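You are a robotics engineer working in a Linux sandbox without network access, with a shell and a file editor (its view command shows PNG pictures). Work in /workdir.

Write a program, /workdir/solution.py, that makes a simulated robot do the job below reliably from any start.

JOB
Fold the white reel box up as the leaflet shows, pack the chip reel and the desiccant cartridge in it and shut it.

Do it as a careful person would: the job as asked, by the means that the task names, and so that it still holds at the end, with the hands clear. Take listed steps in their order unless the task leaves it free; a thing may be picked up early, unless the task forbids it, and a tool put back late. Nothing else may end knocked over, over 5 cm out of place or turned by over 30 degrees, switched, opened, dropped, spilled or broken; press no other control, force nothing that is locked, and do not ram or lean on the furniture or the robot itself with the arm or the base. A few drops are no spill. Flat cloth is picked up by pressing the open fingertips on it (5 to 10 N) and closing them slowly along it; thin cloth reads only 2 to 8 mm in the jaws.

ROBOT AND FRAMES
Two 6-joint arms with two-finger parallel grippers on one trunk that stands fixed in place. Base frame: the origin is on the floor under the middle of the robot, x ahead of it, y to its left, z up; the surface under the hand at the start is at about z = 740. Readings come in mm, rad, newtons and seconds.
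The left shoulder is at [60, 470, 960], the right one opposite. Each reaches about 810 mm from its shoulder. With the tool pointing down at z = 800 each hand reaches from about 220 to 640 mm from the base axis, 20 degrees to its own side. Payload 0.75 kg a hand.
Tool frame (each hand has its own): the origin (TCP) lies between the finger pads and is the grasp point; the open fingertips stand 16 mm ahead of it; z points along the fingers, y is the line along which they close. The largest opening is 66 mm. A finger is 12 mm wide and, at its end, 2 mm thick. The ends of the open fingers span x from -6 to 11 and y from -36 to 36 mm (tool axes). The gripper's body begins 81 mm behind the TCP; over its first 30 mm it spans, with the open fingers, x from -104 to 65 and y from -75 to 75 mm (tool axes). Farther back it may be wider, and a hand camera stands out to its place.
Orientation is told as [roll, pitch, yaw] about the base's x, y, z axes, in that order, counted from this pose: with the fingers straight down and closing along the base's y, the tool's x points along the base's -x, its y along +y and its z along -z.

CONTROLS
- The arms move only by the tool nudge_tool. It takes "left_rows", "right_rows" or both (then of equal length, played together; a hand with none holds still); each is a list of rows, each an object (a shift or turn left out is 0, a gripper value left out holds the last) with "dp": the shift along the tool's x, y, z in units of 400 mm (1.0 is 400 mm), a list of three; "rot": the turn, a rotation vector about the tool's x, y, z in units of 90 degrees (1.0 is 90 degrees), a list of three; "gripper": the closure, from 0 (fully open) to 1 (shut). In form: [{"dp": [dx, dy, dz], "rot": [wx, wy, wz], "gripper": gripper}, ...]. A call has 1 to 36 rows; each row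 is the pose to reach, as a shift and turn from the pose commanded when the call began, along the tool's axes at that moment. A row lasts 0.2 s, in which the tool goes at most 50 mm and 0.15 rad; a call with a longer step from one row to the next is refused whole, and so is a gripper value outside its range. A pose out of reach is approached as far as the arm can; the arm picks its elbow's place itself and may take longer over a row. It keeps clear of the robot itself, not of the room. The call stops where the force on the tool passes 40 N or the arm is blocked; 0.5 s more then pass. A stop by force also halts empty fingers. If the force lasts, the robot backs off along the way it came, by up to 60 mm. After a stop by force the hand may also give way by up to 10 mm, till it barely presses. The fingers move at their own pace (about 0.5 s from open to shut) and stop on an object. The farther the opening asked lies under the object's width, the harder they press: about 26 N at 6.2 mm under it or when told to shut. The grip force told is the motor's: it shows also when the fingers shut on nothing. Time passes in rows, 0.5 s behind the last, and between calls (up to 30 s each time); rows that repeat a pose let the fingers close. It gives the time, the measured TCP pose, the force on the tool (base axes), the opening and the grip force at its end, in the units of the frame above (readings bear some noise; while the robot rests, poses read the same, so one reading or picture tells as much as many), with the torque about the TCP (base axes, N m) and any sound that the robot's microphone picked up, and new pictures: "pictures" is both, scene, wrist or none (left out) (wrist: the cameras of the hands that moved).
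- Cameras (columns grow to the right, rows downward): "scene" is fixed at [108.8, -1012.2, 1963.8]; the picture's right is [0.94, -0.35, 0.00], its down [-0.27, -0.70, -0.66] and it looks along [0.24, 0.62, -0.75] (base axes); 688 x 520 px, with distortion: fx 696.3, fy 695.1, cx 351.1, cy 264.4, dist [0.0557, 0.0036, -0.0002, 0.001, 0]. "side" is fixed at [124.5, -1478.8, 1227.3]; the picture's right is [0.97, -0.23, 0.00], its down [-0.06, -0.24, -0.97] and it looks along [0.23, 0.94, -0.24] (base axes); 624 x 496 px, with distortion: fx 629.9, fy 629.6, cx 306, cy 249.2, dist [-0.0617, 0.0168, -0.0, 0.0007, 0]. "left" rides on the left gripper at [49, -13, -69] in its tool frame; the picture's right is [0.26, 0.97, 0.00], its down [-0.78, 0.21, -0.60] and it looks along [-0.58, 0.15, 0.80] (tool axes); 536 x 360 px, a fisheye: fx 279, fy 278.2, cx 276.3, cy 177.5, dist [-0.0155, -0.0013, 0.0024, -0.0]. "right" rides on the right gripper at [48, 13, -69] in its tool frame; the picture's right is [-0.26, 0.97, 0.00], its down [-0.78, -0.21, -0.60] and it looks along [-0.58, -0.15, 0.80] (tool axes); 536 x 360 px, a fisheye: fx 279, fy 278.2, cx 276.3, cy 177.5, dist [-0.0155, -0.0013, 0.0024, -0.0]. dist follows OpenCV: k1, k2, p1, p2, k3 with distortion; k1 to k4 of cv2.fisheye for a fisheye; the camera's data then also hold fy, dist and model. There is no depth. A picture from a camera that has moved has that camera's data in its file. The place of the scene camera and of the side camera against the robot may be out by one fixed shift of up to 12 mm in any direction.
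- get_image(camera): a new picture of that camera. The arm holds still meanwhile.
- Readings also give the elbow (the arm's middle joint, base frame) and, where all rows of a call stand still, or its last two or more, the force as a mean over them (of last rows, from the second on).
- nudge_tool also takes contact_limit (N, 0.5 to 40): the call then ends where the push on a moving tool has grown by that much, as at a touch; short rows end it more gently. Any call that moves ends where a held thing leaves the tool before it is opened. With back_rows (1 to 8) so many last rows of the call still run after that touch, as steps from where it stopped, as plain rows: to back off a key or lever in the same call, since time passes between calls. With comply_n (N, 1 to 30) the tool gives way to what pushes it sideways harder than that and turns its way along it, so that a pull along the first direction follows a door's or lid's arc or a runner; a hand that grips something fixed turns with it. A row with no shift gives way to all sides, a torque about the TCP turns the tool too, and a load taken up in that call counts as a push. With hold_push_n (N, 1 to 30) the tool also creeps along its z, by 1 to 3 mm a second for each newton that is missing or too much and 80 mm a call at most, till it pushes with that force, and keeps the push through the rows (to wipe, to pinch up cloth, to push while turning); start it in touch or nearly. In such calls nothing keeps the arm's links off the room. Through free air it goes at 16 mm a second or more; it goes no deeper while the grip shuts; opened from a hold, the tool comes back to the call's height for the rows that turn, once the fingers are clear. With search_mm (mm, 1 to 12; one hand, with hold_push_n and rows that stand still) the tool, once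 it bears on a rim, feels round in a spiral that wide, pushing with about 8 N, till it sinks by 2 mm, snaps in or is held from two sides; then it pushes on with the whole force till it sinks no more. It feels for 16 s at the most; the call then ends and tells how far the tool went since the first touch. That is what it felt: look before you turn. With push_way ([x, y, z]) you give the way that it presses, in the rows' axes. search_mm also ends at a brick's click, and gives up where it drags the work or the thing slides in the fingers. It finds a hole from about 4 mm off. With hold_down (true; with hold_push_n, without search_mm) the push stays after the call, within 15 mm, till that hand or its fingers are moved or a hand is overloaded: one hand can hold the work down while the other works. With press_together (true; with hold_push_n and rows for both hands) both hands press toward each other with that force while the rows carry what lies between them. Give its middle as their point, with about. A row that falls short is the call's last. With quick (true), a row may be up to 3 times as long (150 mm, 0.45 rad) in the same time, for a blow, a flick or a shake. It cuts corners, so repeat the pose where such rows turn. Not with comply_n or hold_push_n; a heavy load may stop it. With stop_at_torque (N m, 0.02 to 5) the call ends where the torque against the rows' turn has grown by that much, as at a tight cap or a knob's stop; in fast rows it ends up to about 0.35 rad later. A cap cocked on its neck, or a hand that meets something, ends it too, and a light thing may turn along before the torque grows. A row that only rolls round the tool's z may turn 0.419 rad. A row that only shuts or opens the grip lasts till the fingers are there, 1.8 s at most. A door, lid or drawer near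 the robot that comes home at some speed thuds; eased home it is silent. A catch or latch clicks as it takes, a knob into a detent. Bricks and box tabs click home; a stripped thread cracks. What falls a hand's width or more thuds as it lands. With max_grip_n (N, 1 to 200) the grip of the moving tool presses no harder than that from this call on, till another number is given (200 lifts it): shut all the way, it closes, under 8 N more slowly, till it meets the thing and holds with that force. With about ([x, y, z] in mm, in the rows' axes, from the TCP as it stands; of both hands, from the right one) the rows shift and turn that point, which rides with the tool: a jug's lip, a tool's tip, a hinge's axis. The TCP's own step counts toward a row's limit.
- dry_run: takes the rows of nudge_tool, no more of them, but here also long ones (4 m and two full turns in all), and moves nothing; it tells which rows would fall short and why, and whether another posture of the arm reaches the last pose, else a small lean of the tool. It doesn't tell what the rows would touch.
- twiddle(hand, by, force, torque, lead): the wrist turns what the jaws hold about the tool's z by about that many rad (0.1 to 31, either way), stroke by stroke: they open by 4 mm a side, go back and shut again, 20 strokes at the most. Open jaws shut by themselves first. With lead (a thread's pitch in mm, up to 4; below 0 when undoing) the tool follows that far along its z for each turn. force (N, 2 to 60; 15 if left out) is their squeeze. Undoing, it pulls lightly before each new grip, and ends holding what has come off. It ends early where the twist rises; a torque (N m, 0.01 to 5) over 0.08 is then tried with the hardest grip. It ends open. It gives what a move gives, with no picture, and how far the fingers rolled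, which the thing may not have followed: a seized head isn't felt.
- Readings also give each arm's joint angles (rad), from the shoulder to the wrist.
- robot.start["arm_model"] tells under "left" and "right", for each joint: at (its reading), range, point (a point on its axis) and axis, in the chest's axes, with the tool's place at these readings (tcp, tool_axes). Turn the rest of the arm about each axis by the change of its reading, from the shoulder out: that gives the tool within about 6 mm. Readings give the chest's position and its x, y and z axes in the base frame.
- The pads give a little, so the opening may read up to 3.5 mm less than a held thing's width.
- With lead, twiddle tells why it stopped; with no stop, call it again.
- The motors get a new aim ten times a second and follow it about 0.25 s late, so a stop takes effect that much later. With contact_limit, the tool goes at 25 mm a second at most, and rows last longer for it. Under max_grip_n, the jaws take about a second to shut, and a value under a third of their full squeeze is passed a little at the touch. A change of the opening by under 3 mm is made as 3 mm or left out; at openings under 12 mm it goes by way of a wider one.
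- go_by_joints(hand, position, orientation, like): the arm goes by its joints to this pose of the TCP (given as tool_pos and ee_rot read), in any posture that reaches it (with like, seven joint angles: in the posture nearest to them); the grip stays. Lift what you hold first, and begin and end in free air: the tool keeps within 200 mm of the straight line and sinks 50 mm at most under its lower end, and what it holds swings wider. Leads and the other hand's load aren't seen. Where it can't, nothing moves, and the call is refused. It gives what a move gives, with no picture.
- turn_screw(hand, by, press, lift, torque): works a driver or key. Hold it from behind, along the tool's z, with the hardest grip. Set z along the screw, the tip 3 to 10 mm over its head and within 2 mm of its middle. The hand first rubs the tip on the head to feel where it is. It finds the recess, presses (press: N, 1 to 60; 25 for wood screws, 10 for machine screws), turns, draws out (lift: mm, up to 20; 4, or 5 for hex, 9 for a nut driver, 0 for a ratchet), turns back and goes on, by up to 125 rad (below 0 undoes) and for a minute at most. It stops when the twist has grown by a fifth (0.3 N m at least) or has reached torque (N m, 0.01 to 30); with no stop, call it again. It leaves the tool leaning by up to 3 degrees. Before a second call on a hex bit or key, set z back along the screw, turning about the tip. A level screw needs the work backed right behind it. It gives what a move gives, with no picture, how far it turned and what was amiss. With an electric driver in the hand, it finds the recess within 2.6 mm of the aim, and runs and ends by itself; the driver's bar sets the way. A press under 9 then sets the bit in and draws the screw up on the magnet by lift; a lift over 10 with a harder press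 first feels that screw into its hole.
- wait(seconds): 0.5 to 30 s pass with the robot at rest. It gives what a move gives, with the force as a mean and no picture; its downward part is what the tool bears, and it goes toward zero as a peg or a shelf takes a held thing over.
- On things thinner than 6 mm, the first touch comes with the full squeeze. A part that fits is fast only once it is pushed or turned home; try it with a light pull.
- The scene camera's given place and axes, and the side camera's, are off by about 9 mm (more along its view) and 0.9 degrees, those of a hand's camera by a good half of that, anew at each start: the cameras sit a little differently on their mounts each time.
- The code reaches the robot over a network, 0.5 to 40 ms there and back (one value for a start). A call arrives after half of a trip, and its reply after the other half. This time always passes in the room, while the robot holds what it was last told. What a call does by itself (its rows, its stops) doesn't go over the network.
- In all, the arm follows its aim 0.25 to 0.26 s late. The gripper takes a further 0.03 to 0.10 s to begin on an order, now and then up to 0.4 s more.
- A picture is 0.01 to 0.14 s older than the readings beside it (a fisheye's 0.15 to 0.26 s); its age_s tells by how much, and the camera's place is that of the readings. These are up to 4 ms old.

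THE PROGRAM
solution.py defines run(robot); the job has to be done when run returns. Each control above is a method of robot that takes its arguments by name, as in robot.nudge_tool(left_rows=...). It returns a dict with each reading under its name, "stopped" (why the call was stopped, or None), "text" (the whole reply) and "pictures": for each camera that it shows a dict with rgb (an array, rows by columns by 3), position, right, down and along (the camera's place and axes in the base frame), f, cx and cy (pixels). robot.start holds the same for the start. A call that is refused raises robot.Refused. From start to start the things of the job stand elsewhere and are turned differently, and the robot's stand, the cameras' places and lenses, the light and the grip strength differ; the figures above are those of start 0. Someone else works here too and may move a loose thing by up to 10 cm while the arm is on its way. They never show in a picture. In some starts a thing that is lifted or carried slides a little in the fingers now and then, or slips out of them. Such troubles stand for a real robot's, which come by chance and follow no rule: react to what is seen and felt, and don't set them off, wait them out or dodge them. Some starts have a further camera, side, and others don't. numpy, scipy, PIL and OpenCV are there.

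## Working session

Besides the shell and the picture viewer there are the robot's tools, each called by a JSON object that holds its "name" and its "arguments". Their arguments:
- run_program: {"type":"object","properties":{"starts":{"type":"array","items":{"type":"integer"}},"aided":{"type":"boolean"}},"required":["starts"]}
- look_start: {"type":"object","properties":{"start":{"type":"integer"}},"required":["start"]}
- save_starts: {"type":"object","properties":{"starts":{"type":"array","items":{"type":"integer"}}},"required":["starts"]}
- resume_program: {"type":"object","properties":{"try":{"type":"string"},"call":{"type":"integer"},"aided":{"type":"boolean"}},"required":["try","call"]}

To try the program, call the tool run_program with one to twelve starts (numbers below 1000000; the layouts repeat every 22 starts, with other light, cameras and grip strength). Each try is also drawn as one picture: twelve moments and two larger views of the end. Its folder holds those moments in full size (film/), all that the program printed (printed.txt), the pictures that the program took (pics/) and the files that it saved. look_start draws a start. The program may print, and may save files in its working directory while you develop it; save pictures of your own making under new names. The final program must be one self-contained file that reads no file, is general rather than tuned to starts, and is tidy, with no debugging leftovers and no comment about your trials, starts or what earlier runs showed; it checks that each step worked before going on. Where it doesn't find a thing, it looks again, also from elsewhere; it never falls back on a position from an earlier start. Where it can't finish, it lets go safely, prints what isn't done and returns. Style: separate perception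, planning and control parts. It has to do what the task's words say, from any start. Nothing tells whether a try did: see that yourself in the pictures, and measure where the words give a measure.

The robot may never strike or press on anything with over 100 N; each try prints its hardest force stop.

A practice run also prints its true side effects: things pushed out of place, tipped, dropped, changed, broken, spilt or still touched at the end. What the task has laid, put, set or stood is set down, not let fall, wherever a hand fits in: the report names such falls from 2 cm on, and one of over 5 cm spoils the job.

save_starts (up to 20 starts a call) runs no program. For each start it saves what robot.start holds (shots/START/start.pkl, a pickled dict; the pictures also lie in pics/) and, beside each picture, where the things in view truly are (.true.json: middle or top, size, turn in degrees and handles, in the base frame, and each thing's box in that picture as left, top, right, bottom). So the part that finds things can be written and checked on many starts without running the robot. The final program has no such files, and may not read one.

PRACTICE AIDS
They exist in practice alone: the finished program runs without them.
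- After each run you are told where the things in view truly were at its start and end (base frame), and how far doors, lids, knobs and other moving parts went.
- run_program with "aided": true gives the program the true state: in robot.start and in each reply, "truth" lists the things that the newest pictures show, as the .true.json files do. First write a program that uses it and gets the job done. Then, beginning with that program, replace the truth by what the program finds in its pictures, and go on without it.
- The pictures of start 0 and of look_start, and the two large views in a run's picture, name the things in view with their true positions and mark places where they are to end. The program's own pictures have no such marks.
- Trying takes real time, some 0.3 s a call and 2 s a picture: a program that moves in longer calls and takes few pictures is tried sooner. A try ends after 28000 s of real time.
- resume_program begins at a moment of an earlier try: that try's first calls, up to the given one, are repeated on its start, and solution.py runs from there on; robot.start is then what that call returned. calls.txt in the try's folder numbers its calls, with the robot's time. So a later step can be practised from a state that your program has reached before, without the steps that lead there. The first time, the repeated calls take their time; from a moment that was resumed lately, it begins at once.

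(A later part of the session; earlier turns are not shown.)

```bash
cd /workdir && ls && wc -l src/*.py dev/* && cat dev/mk && cat dev/shut.py
```

```text
__pycache__
dev
pics
runs
shots
solution.py
src
start0
v
   280 src/a_geom.py
   391 src/b_vision.py
   208 src/e_plan.py
   261 src/e_plan2.py
   163 src/e_plan3.py
   191 src/f_control.py
   174 src/g_job.py
    12 dev/an10.py
     5 dev/an11.py
     8 dev/an12.py
     8 dev/an13.py
    22 dev/an3.py
    17 dev/an4.py
    12 dev/an5.py
    14 dev/an6.py
    53 dev/an7.py
    35 dev/an8.py
    29 dev/an9.py
    71 dev/base.py
    18 dev/d1.py
    18 dev/e1.py
    21 dev/e10.py
    21 dev/e11.py
    29 dev/e12.py
    21 dev/e13.py
    19 dev/e14.py
    31 dev/e15.py
    23 dev/e16.py
    27 dev/e2.py
    18 dev/e3.py
    35 dev/e4.py
    35 dev/e5.py
    36 dev/e6.py
    27 dev/e7.py
    24 dev/e8.py
    16 dev/e9.py
    14 dev/ears.py
    11 dev/f1.py
    37 dev/fake.py
    11 dev/feas.py
    26 dev/geo1.py
    22 dev/grid.py
    46 dev/hook.py
     7 dev/lay.py
    22 dev/lib.py
     7 dev/mk
     3 dev/mk.sh
     6 dev/mkr.sh
    68 dev/model.py
   137 dev/mot.py
    32 dev/p0.py
    20 dev/pre.py
    10 dev/sheet.py
    62 dev/shim.py
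    15 dev/shut.py
    30 dev/sides.py
    13 dev/steps.py
    12 dev/t.py
    11 dev/t1.py
    12 dev/tv.py
    76 dev/vis0.py
    31 dev/w1.py
    18 dev/w2.py
    22 dev/w3.py
    33 dev/w4.py
    29 dev/w5.py
    19 dev/w6.py
    25 dev/w7.py
    12 dev/x1.py
    14 dev/x2.py
  3286 total
#!/bin/bash
# usage: mk TRIAL [RUN MARK] : builds solution.py from src + shim + trial
cd /workdir; : > /tmp/state.py
if [ -n "$2" ]; then python3 -c "
import pickle,base64
m=pickle.load(open('runs/$2/marks.pkl','rb'))['$3']; print('STATE=%r'%base64.b64encode(pickle.dumps(m)).decode(),file=open('/tmp/state.py','w')); print('call',m['n'])"; fi
cat src/[a-y]_*.py dev/shim.py /tmp/state.py $(for f in $1; do echo dev/$f.py; done) > solution.py; python3 -m py_compile solution.py
def shut(job):
    b=job.box; rig=job.rig; W=['back','lid','wing+','wing-','flap']
    def rep(t): rig.shot('scene'); print(t,say(*W),*('%s%s'%(h[0],(-rig.lag(h)@b.R).round(0)) for h in HANDS))
    room=job.planner.room('right')
    Q=max((flap_path(b,h) for h in (0,-15,15)),key=lambda p:room.ease(sum(p,[]))); print('ease',room.ease(sum(Q,[])))
    room=job.planner.room('left',None,room.swept(sum(Q,[]))); P=max((shut_path(b,f,s) for f in (1,-1) for s in SWINGS),key=lambda p:room.ease(sum(p,[])))
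    print('ease',room.ease(sum(P,[])),P[0][0].R[:,2])
    job.go('right',Q[0][0]); rig.move('right',*Q[1]); job.go('left',P[0][0])
    rig.move('left',*P[1]); rig.move('right',*Q[2]); rep('before'); rig.shot('right'); mark('ajar',job)
    truth_sync(job); Q=flap_path(job.box,0)
    rig.move('right',*Q[3]); rep('half'); rig.move_both(dict(left=P[2],right=Q[4][:1])); rep('in')
    rig.move('right',Q[4][1]); rep('down')
    rig.move_both(dict(left=[P[2][0].free()],right=Q[5])); rep('off'); rig.move('left',*P[3]); rep('off2'); rig.shot('right')
    rig.move('right',*Q[6]); rep('home'); mark('home',job); rig.wait(5); rig.move('right',*Q[7]); job.withdraw(); rep('away')
    flush()
```

```bash
cd /workdir && cat src/a_geom.py src/e_plan.py
```

```text
"""Fold the reel box, pack the chip reel and the desiccant cartridge, and shut it.

Lengths are in mm and forces in N; angles are in rad, except hinge angles and hand attitudes (degrees).
The box frame has its origin on the table under the middle of the base, u across the box and v toward the lid.
"""
import copy
import re
from contextlib import suppress
from dataclasses import dataclass, field, replace
from functools import partial
from itertools import product

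import cv2
import numpy as np
from scipy.spatial.transform import Rotation

# ======================================================================================================
# Geometry
# ======================================================================================================

TABLE = 740.
EX, EY, EZ = np.eye(3)
HAND_DOWN = np.diag([-1., 1., -1.])


class Failure(Exception):
    """A step could not be done."""


class Unreachable(Failure):
    """A pose is out of reach or too near to something."""


def vec(*values):
    return np.array(values, float)


def unit(v):
    v = np.asarray(v, float)
    return v / (np.linalg.norm(v, axis=-1, keepdims=True) + 1e-12)


def rot(v):
    return cv2.Rodrigues(np.asarray(v, float))[0]


def rotvec(R):
    return Rotation.from_matrix(R).as_rotvec()


def turn(axis, degrees):
    return rot(np.asarray(axis, float) * np.radians(degrees))


def polar(radius, degrees):
    return radius * np.cos(np.radians(degrees)), radius * np.sin(np.radians(degrees))


def wrap(angle):
    return (angle + np.pi) % (2 * np.pi) - np.pi


def twist(axis, point):
    """Angular and linear velocity of a unit turn about an axis through a point."""
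    return np.r_[axis, np.cross(point, axis)]


def slide(axis):
    return np.r_[0., 0., 0., axis]


def hand_axes(along, closing):
    """Tool axes with the fingers pointing along one direction and closing as nearly as may be along another."""
    z = unit(along)
    y = unit(closing - z * (z @ closing))
    return np.stack([np.cross(y, z), y, z], 1)


def inside(outline, points):
    a = np.asarray(outline, float)
    b = np.roll(a, -1, 0)
    x, y = points[..., 0, None], points[..., 1, None]
    crossing = a[:, 0] + (y - a[:, 1]) * (b[:, 0] - a[:, 0]) / (b[:, 1] - a[:, 1] + 1e-9)
    return (((a[:, 1] > y) != (b[:, 1] > y)) & (x < crossing)).sum(-1) % 2 == 1


# ======================================================================================================
# Models: the arms
# ======================================================================================================

HANDS = ('left', 'right')
SHOULDER = {'left': vec(60, 470, 960), 'right': vec(60, -470, 960)}
UPPER_ARM, FOREARM, WRIST, ELBOW_OFFSET = 305.94, 300., 199.75, 0.1974
LOWEST, HIGHEST = vec(-3, -1.5, .42, -3.04, .2, -3.04), vec(3, 1.21, 2.9, 3.04, 2.18, 3.04)
OPEN = 66.
TIP_X, TIP_Z, TIP_HALF_WIDTH = 3.5, 16., 5.2


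def other(hand):
    return HANDS[hand == 'left']


def fingertip(finger=0, gap=OPEN, corner=0):
    """The end of a finger (-1 or 1 along the tool's y; 0 for shut jaws) in tool axes."""
    return vec(TIP_X + corner * TIP_HALF_WIDTH, finger * gap / 2, TIP_Z)


def _about(i, j, angle):
    R = np.zeros(np.shape(angle) + (3, 3))
    R[..., i, i] = R[..., j, j] = np.cos(angle)
    R[..., j, i], R[..., i, j], R[..., 3 - i - j, 3 - i - j] = np.sin(angle), -np.sin(angle), 1
    return R


about_y, about_z = partial(_about, 2, 0), partial(_about, 0, 1)


class Posture:
    """Forward kinematics of one or many sets of joints: waist, shoulder, elbow, forearm roll, wrist pitch and roll."""

    def __init__(self, hand, q):
        q = np.moveaxis(q, -1, 0)
        self.waist = about_z(q[0])
        self.forearm = self.waist @ about_y(q[1] + q[2])
        self.rolled = self.forearm @ about_z(q[3])
        self.R = self.rolled @ about_y(q[4]) @ about_z(q[5])
        self.shoulder = SHOULDER[hand]
        self.elbow = self.shoulder + UPPER_ARM * (self.waist @ about_y(q[1] + ELBOW_OFFSET))[..., 2]
        self.wrist = self.elbow + FOREARM * self.forearm[..., 2]
        self.p = self.wrist + WRIST * self.R[..., 2]

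    def joint_lines(self):
        """The axis of each joint, and a point on it."""
        return (np.array([EZ, self.waist[:, 1], self.waist[:, 1], self.forearm[:, 2], self.rolled[:, 1], self.R[:, 2]]),
                np.array([self.shoulder, self.shoulder, self.elbow, self.wrist, self.wrist, self.wrist]))

    def jacobian(self, point):
        """Velocity of a point of the hand for each joint."""
        axes, origins = self.joint_lines()
        return np.cross(axes, point - origins)


def joint_margin(q):
    return np.minimum(q - LOWEST, HIGHEST - q).min(-1)


def inverse(hand, p, R):
    """Joint angles for poses of the TCP, and their margin to the limits (negative: out of reach)."""
    x, y, z = np.moveaxis(p - WRIST * R[..., 2] - SHOULDER[hand], -1, 0)
    cosine = (x * x + y * y + z * z - UPPER_ARM ** 2 - FOREARM ** 2) / (2 * UPPER_ARM * FOREARM)
    waist, bend = np.arctan2(y, x), np.arccos(np.clip(cosine, -1, 1))
    upper = np.arctan2(np.hypot(x, y), z) - np.arctan2(FOREARM * np.sin(bend), UPPER_ARM + FOREARM * np.cos(bend))
    M = np.swapaxes(about_z(waist) @ about_y(upper + bend), -1, -2) @ R
    q = np.stack([waist, upper - ELBOW_OFFSET, bend + ELBOW_OFFSET, np.arctan2(M[..., 1, 2], M[..., 0, 2]),
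                  np.arccos(np.clip(M[..., 2, 2], -1, 1)), np.arctan2(M[..., 2, 1], -M[..., 2, 0])], -1)
    return q, joint_margin(q) - 3 * np.maximum(cosine - 1, 0)


class Kinematics:
    """An arm with its errors: six joint offsets, a shift of its foot and two tilts of it."""
    USUAL = vec(0, 0, 0, 0, 0, 0, 0, 0, 4.5, 0, 0)
    SPREAD = vec(.015, .02, .02, .035, .025, .035, 3, 3, 3, .005, .005)

    def __init__(self, hand, errors):
        self.hand, self.offsets = hand, errors[:6]
        self.tilt = rot([errors[9], errors[10], 0])
        self.shift = SHOULDER[hand] - self.tilt @ SHOULDER[hand] + errors[6:9]

    def pose(self, q):
        posture = Posture(self.hand, q + self.offsets)
        return posture.p @ self.tilt.T + self.shift, self.tilt @ posture.R

    def joints(self, p, R):
        q, margin = inverse(self.hand, (p - self.shift) @ self.tilt, self.tilt.T @ R)
        return q - self.offsets, np.where(margin < -.2, margin, joint_margin(q - self.offsets))

    def twists(self, q):
        """How each error moves the hand."""
        posture = Posture(self.hand, q + self.offsets)
        return np.array([twist(a, o) for a, o in zip(*posture.joint_lines())]
                        + [slide(a) for a in np.eye(3)] + [twist(a, posture.shoulder) for a in (EX, EY)])


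# ======================================================================================================
# Models: the box
# ======================================================================================================

CARD = 3.
INNER_FACE = 103.6
SIDE_U, EAR_V, WALL_V, WALL, LID_V, FLAP_V, WING_U = 106.5, 108.2, 111.6, 51.6, 162.5, 375.6, 102.


def _mirror(outline):
    return [(-u, v) for u, v in outline][::-1]


def _symmetric(half):
    return half + _mirror(half)


_SIDE = [(SIDE_U, -EAR_V), (158.1, -EAR_V), (158.1, EAR_V), (SIDE_U, EAR_V)]
_BACK_EAR = [(109.5, EAR_V), (156.3, EAR_V), (156.3, 147.5), (146.3, 166.5), (109.5, 166.5)]
_FRONT_EAR = [(109.5, -169.5), (146.3, -169.5), (156.3, -150.5), (156.3, -EAR_V), (109.5, -EAR_V)]
_WING = [(WING_U, 167), (113, 171.5), (124, 181.5), (136, 197), (145.5, 215), (145.5, 352), (WING_U, 369)]
_INNER = [(43, -221), (45, -224), (73, -224), (75, -221), (102, -221), (104, -169.2)]

# name: parent, a point on the crease, direction away from the crease, outline; all on the flat blank
PANELS = {
    'base': (None, None, None, _symmetric([(SIDE_U, -WALL_V), (SIDE_U, WALL_V)])),
    'side+': ('base', (SIDE_U, 0), (1, 0), _SIDE),
    'side-': ('base', (-SIDE_U, 0), (-1, 0), _mirror(_SIDE)),
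    'back ear+': ('side+', (0, EAR_V), (0, 1), _BACK_EAR),
    'back ear-': ('side-', (0, EAR_V), (0, 1), _mirror(_BACK_EAR)),
    'front ear+': ('side+', (0, -EAR_V), (0, -1), _FRONT_EAR),
    'front ear-': ('side-', (0, -EAR_V), (0, -1), _mirror(_FRONT_EAR)),
    'front': ('base', (0, -WALL_V), (0, -1), _symmetric([(108, -162.7), (108, -WALL_V)])),
    'top': ('front', (0, -162.7), (0, -1), _symmetric([(104.3, -169.2), (104.3, -162.7)])),
    'inner': ('top', (0, -169.2), (0, -1), _symmetric(_INNER)),
    'back': ('base', (0, WALL_V), (0, 1), _symmetric([(108, WALL_V), (108, LID_V)])),
    'lid': ('back', (0, LID_V), (0, 1), _symmetric([(WING_U, LID_V), (WING_U, FLAP_V)])),
    'wing+': ('lid', (WING_U, 0), (1, 0), _WING),
    'wing-': ('lid', (-WING_U, 0), (-1, 0), _mirror(_WING)),
    'flap': ('lid', (0, FLAP_V), (0, 1), _symmetric([(99, FLAP_V), (86, 418.5)])),
}
NAMES = list(PANELS)
HINGES = NAMES[1:]


def _lineage(name):
    return [name] + _lineage(PANELS[name][0]) if name else []


CARRIES = np.array([[hinge in _lineage(name) for hinge in HINGES] for name in NAMES])


def sided(name, sign):
    return name + ('+' if sign > 0 else '-')


class Box:
    """The box at one place, with its hinges at given angles."""

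    def __init__(self, x, y, yaw, angles=None):
        self.origin, self.yaw, self.R = vec(x, y, TABLE), yaw, about_z(yaw)
        self.angles = {name: 0. for name in HINGES} | (angles or {})
        self.frames, self.hinges = {'base': (self.R, self.origin)}, {}
        for name in HINGES:
            parent, point, out, _ = PANELS[name]
            R, t = self.frames[parent]
            axis, centre = vec(out[1], -out[0], 0), vec(*point, CARD / 2)
            folded = R @ turn(axis, self.angles[name])
            self.frames[name] = (folded, t + (R - folded) @ centre)
            self.hinges[name] = (R @ axis, t + R @ centre)

    def folded(self, angles):
        return Box(*self.origin[:2], self.yaw, self.angles | angles)

    def placed(self, x, y, yaw):
        return Box(x, y, yaw, self.angles)

    @property
    def site(self):
        return vec(*self.origin[:2], self.yaw)

    def at(self, u, v, z=0., panel='base'):
        R, t = self.frames[panel]
        return t + R @ vec(u, v, z)

    def way(self, u, v, z=0.):
        return self.R @ vec(u, v, z)

    def local(self, points):
        return (points - self.origin) @ self.R

    def place(self, points, panels):
        """Where points of the flat blank are now."""
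        R, t = (np.array([self.frames[name][i] for name in NAMES])[panels] for i in (0, 1))
        return np.einsum('nij,nj->ni', R, points) + t


# ======================================================================================================
# Planning: paths of a hand and the room around it
# ======================================================================================================

@dataclass(frozen=True)
class Aim:
    """Where a point of the hand (tip, in tool axes) is to be, how the hand stands, and how hard it pushes."""
    point: np.ndarray
    R: np.ndarray
    tip: np.ndarray = field(default_factory=fingertip)
    gap: float = OPEN
    force: np.ndarray = field(default_factory=lambda: np.zeros(3))
    pace: float = 30.
    hold: int = 0

    @property
    def tcp(self):
        return self.point - self.R @ self.tip

    def but(self, **changes):
        return replace(self, **{'hold': 0, **changes})

    def shifted(self, shift, **changes):
        return self.but(point=self.point + shift, **changes)

    def by(self, tip):
        """The same pose, told by another point of the hand."""
        return self.but(point=self.tcp + self.R @ tip, tip=tip)

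    def free(self):
        return self.but(force=np.zeros(3), pace=30.)


def rows_between(start, aims, turn_pace=.11):
    """One aim for each row on the way through the given aims."""
    rows = []
    for end in aims:
        spin = rotvec(start.R.T @ end.R)
        count = int(np.ceil(max(1, np.linalg.norm(end.point - start.point) / end.pace, np.linalg.norm(spin) / turn_pace,
                                np.linalg.norm(end.force - start.force) / 4) - 1e-6))
        for share in np.arange(1, count + 1) / count:
            mix = {key: getattr(start, key) * (1 - share) + getattr(end, key) * share for key in ('point', 'tip', 'force')}
            rows.append(Aim(R=start.R @ rot(spin * share), gap=end.gap, **mix))
        rows += rows[-1:] * end.hold
        start = end
    return rows


def attitude(heading, lean, roll=0.):
    """Fingers leaning from straight down toward a heading; at no roll the jaws close level, the camera underneath."""
    return turn(EZ, heading) @ turn(EY, -lean) @ HAND_DOWN @ turn(EZ, roll)


@dataclass
class Block:
    centre: np.ndarray
    R: np.ndarray
    half: np.ndarray

    def distance(self, points):
        beyond = abs((points - self.centre) @ self.R) - self.half
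        return np.linalg.norm(np.maximum(beyond, 0), axis=-1) + np.minimum(beyond.max(-1), 0)

    def points(self):
        return self.centre + (np.array(list(product((-1, -.5, 0, .5, 1), (-1, -.5, 0, .5, 1), (0,)))) * self.half) @ self.R.T


def panel_blocks(box):
    blocks = []
    for name in NAMES:
        low, high = np.min(PANELS[name][3], 0), np.max(PANELS[name][3], 0)
        blocks.append(Block(box.at(*(low + high) / 2, CARD / 2, name), box.frames[name][0], vec(*(high - low) / 2, CARD / 2)))
    return blocks


def raised_blocks(box, but=()):
    """The panels that stand up from the table, leaving out some and all that they carry."""
    return [block for name, block in zip(NAMES, panel_blocks(box))
            if block.centre[2] > TABLE + 6 and not set(_lineage(name)) & set(but)]


def tipped_blocks(box, pinned, degrees):
    """The panels that rise when the box is tipped about the crease of a pinned one, all along their way."""
    axis, centre = box.hinges[pinned]
    rising = [block for block, stays in zip(panel_blocks(box), CARRIES[:, HINGES.index(pinned)]) if not stays]
    return [Block(centre + R @ (block.centre - centre), R @ block.R, block.half)
            for R in (turn(axis, -angle) for angle in np.linspace(8, degrees, 4)) for block in rising]


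def lid_blocks(box, *shapes):
    """The lid and its flaps with the back wall and the lid at some pairs of angles."""
    return [block for back, lid in shapes for name, block in zip(NAMES, panel_blocks(box.folded({'back': back, 'lid': lid})))
            if 'lid' in _lineage(name)]


PLATFORM = Block(vec(-135, 0, 808), np.eye(3), vec(300, 900, 27))
KEEP_OUT = Block(PLATFORM.centre, PLATFORM.R, PLATFORM.half + 16)
MAST = Block(vec(-60, 0, 1200), np.eye(3), vec(60, 60, 400))

# Balls that cover a hand, in tool axes: x, y, z, radius. Those of the fingers count y from the pad.
FINGER_BALLS = np.array([(3.5, 2, 11, 5), (3, 5, 1, 8), (2, 9, -12, 12), (0, 13, -30, 17), (-3, 17, -52, 24), (-3, 18, -74, 26)], float)
BODY_BALLS = np.array([(0, -56, -98, 22), (0, 56, -98, 22), (0, -22, -102, 28), (0, 22, -102, 28), (49, 0, -76, 25),
                       (-80, 0, -112, 32), (-48, 0, -126, 28), (0, 0, -135, 40), (0, 0, -170, 36), (0, 0, -200, 36)], float)
FINGERS = 2 * len(FINGER_BALLS)


def arm_balls(kinematics, q, gap):
    """Centres and radii of balls that cover an arm, fingers first, for each set of joints."""
    posture = Posture(kinematics.hand, q + kinematics.offsets)
    balls = np.vstack([FINGER_BALLS, FINGER_BALLS * vec(1, -1, 1, 1), BODY_BALLS])
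    spread = np.outer(np.sign(balls[:, 1]) * (np.arange(len(balls)) < FINGERS), EY)
    hand = (balls[:, :3] + spread * np.asarray(gap)[..., None, None] / 2) @ np.swapaxes(posture.R, -1, -2)
    links = np.concatenate([np.linspace(posture.wrist, posture.elbow, 8, axis=-2)[..., 1:, :],
                            np.linspace(posture.elbow, posture.shoulder, 6, axis=-2)[..., 1:-1, :]], -2)
    centres = np.concatenate([hand + posture.p[..., None, :], links], -2) @ kinematics.tilt.T + kinematics.shift
    return centres, np.r_[balls[:, 3], np.full(links.shape[-2], 38.)]


def stacked(aims):
    return np.array([aim.tcp for aim in aims]), np.array([aim.R for aim in aims]), np.array([aim.gap for aim in aims])


class Room:
    """What one arm has to keep clear of: blocks, the work, and balls that cover the other arm."""

    def __init__(self, kinematics, blocks, work=(), other_arm=None):
        self.hand, self.kinematics, self.other_arm = kinematics.hand, kinematics, other_arm
        self.blocks, self.work = [KEEP_OUT, MAST, *blocks], list(work)

    def swept(self, aims):
        """Balls that cover the arm at all of these aims."""
        p, R, gap = stacked(aims)
        centres, radii = arm_balls(self.kinematics, self.kinematics.joints(p, R)[0], gap)
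        return centres.reshape(-1, 3), np.tile(radii, len(aims))

    def clearance(self, q, gap, touching=False):
        """The least distance to anything; touching fingers may meet the table and come close to the work."""
        centres, radii = arm_balls(self.kinematics, q, gap)
        fingers = touching * (np.arange(len(radii)) < FINGERS)
        near = np.min([centres[..., 2] - TABLE - CARD + 99 * fingers] + [block.distance(centres) + 10 * fingers for block in self.work]
                      + [block.distance(centres) for block in self.blocks], 0)
        if self.other_arm:
            others, other_radii = self.other_arm
            squares = (centres ** 2).sum(-1)[..., None] + (others ** 2).sum(-1) - 2 * centres @ others.T
            near = np.minimum(near, (np.sqrt(abs(squares)) - other_radii).min(-1))
        return (near - radii).min(-1)

    def ease_of(self, p, R, gap):
        """How comfortably the arm follows paths (along the last axis): over 0 where it can, 1 with room to spare."""
        q, margin = self.kinematics.joints(p, R)
        ease = np.minimum((margin - .04) / .25, (q[..., 4] - .4) / .35).min(-1)
        ease = np.where(abs(np.diff(q, axis=-2)).max((-1, -2), initial=0) > 1.5, -1, ease)
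        fair = ease > -.3
        clearance = self.clearance(q[fair], np.broadcast_to(gap, margin.shape)[fair], touching=True)
        ease[fair] = np.minimum(ease[fair], (clearance.min(-1) - 4) / 28)
        return np.minimum(ease, 1)

    def ease(self, aims):
        return self.ease_of(*(part[None] for part in stacked(aims)))[0]

    def _passes(self, postures, gap, spare):
        """Whether the way keeps its distance; near its ends it need keep no more than they do."""
        steps = np.linalg.norm(np.diff(Posture(self.hand, postures).p, axis=0), axis=1)
        gone, clearance = np.r_[0, np.cumsum(steps)], self.clearance(postures, gap)
        by_ends = np.minimum(clearance[0] + .25 * gone, clearance[-1] + .25 * (gone[-1] - gone)) - 3
        return (clearance >= np.minimum(spare, by_ends)).all()

    def _steps(self, corners):
        postures = [corners[0]]
        for a, b in zip(corners, corners[1:]):
            fine = Posture(self.hand, np.linspace(a, b, 7))
            length = max(np.linalg.norm(np.diff(fine.p, axis=0), axis=1).max() / 38,
                         np.linalg.norm(rotvec(np.swapaxes(fine.R[1:], 1, 2) @ fine.R[:-1]), axis=1).max() / .125)
            postures += list(np.linspace(a, b, int(np.ceil(6 * length)) + 1)[1:])
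        return np.array(postures)

    def _raised(self, q, height):
        """A posture with the hand higher, drawn in as far as the arm needs."""
        p, R = self.kinematics.pose(q)
        inward = unit((SHOULDER[self.hand] - p) * vec(1, 1, 0))
        for share in (0, .3, .6, 1):
            raised, margin = self.kinematics.joints(p + height * (EZ + share * inward), R)
            if margin > 0 and abs(raised - q).max() < 1.5:
                return raised
        return q

    def _corners(self, start, goal):
        yield [start, goal]
        for height in (40, 80, 130, 190, 260):
            yield [start, self._raised((start + goal) / 2, height), goal]
            yield [start, self._raised(start, height), self._raised(goal, height), goal]
        rng = np.random.default_rng(0)
        for _ in range(150):
            a, b = self._raised(start, rng.uniform(30, 220)), self._raised(goal, rng.uniform(30, 220))
            middle = (a + b) / 2 + rng.normal(size=6) * vec(.35, .35, .3, .3, .3, .7)
            if joint_margin(middle) > 0:
                yield [start, a, middle, b, goal]

    def way(self, start, goal, gap, spare=25.):
        """Joint angles, row by row, on a clear way between two postures."""
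        for room in (spare, spare / 2):
            for corners in self._corners(start, goal):
                postures = self._steps(corners)
                if self._passes(postures, gap, room):
                    return list(postures[1:])
        raise Unreachable(f'no clear way for the {self.hand} hand')
```

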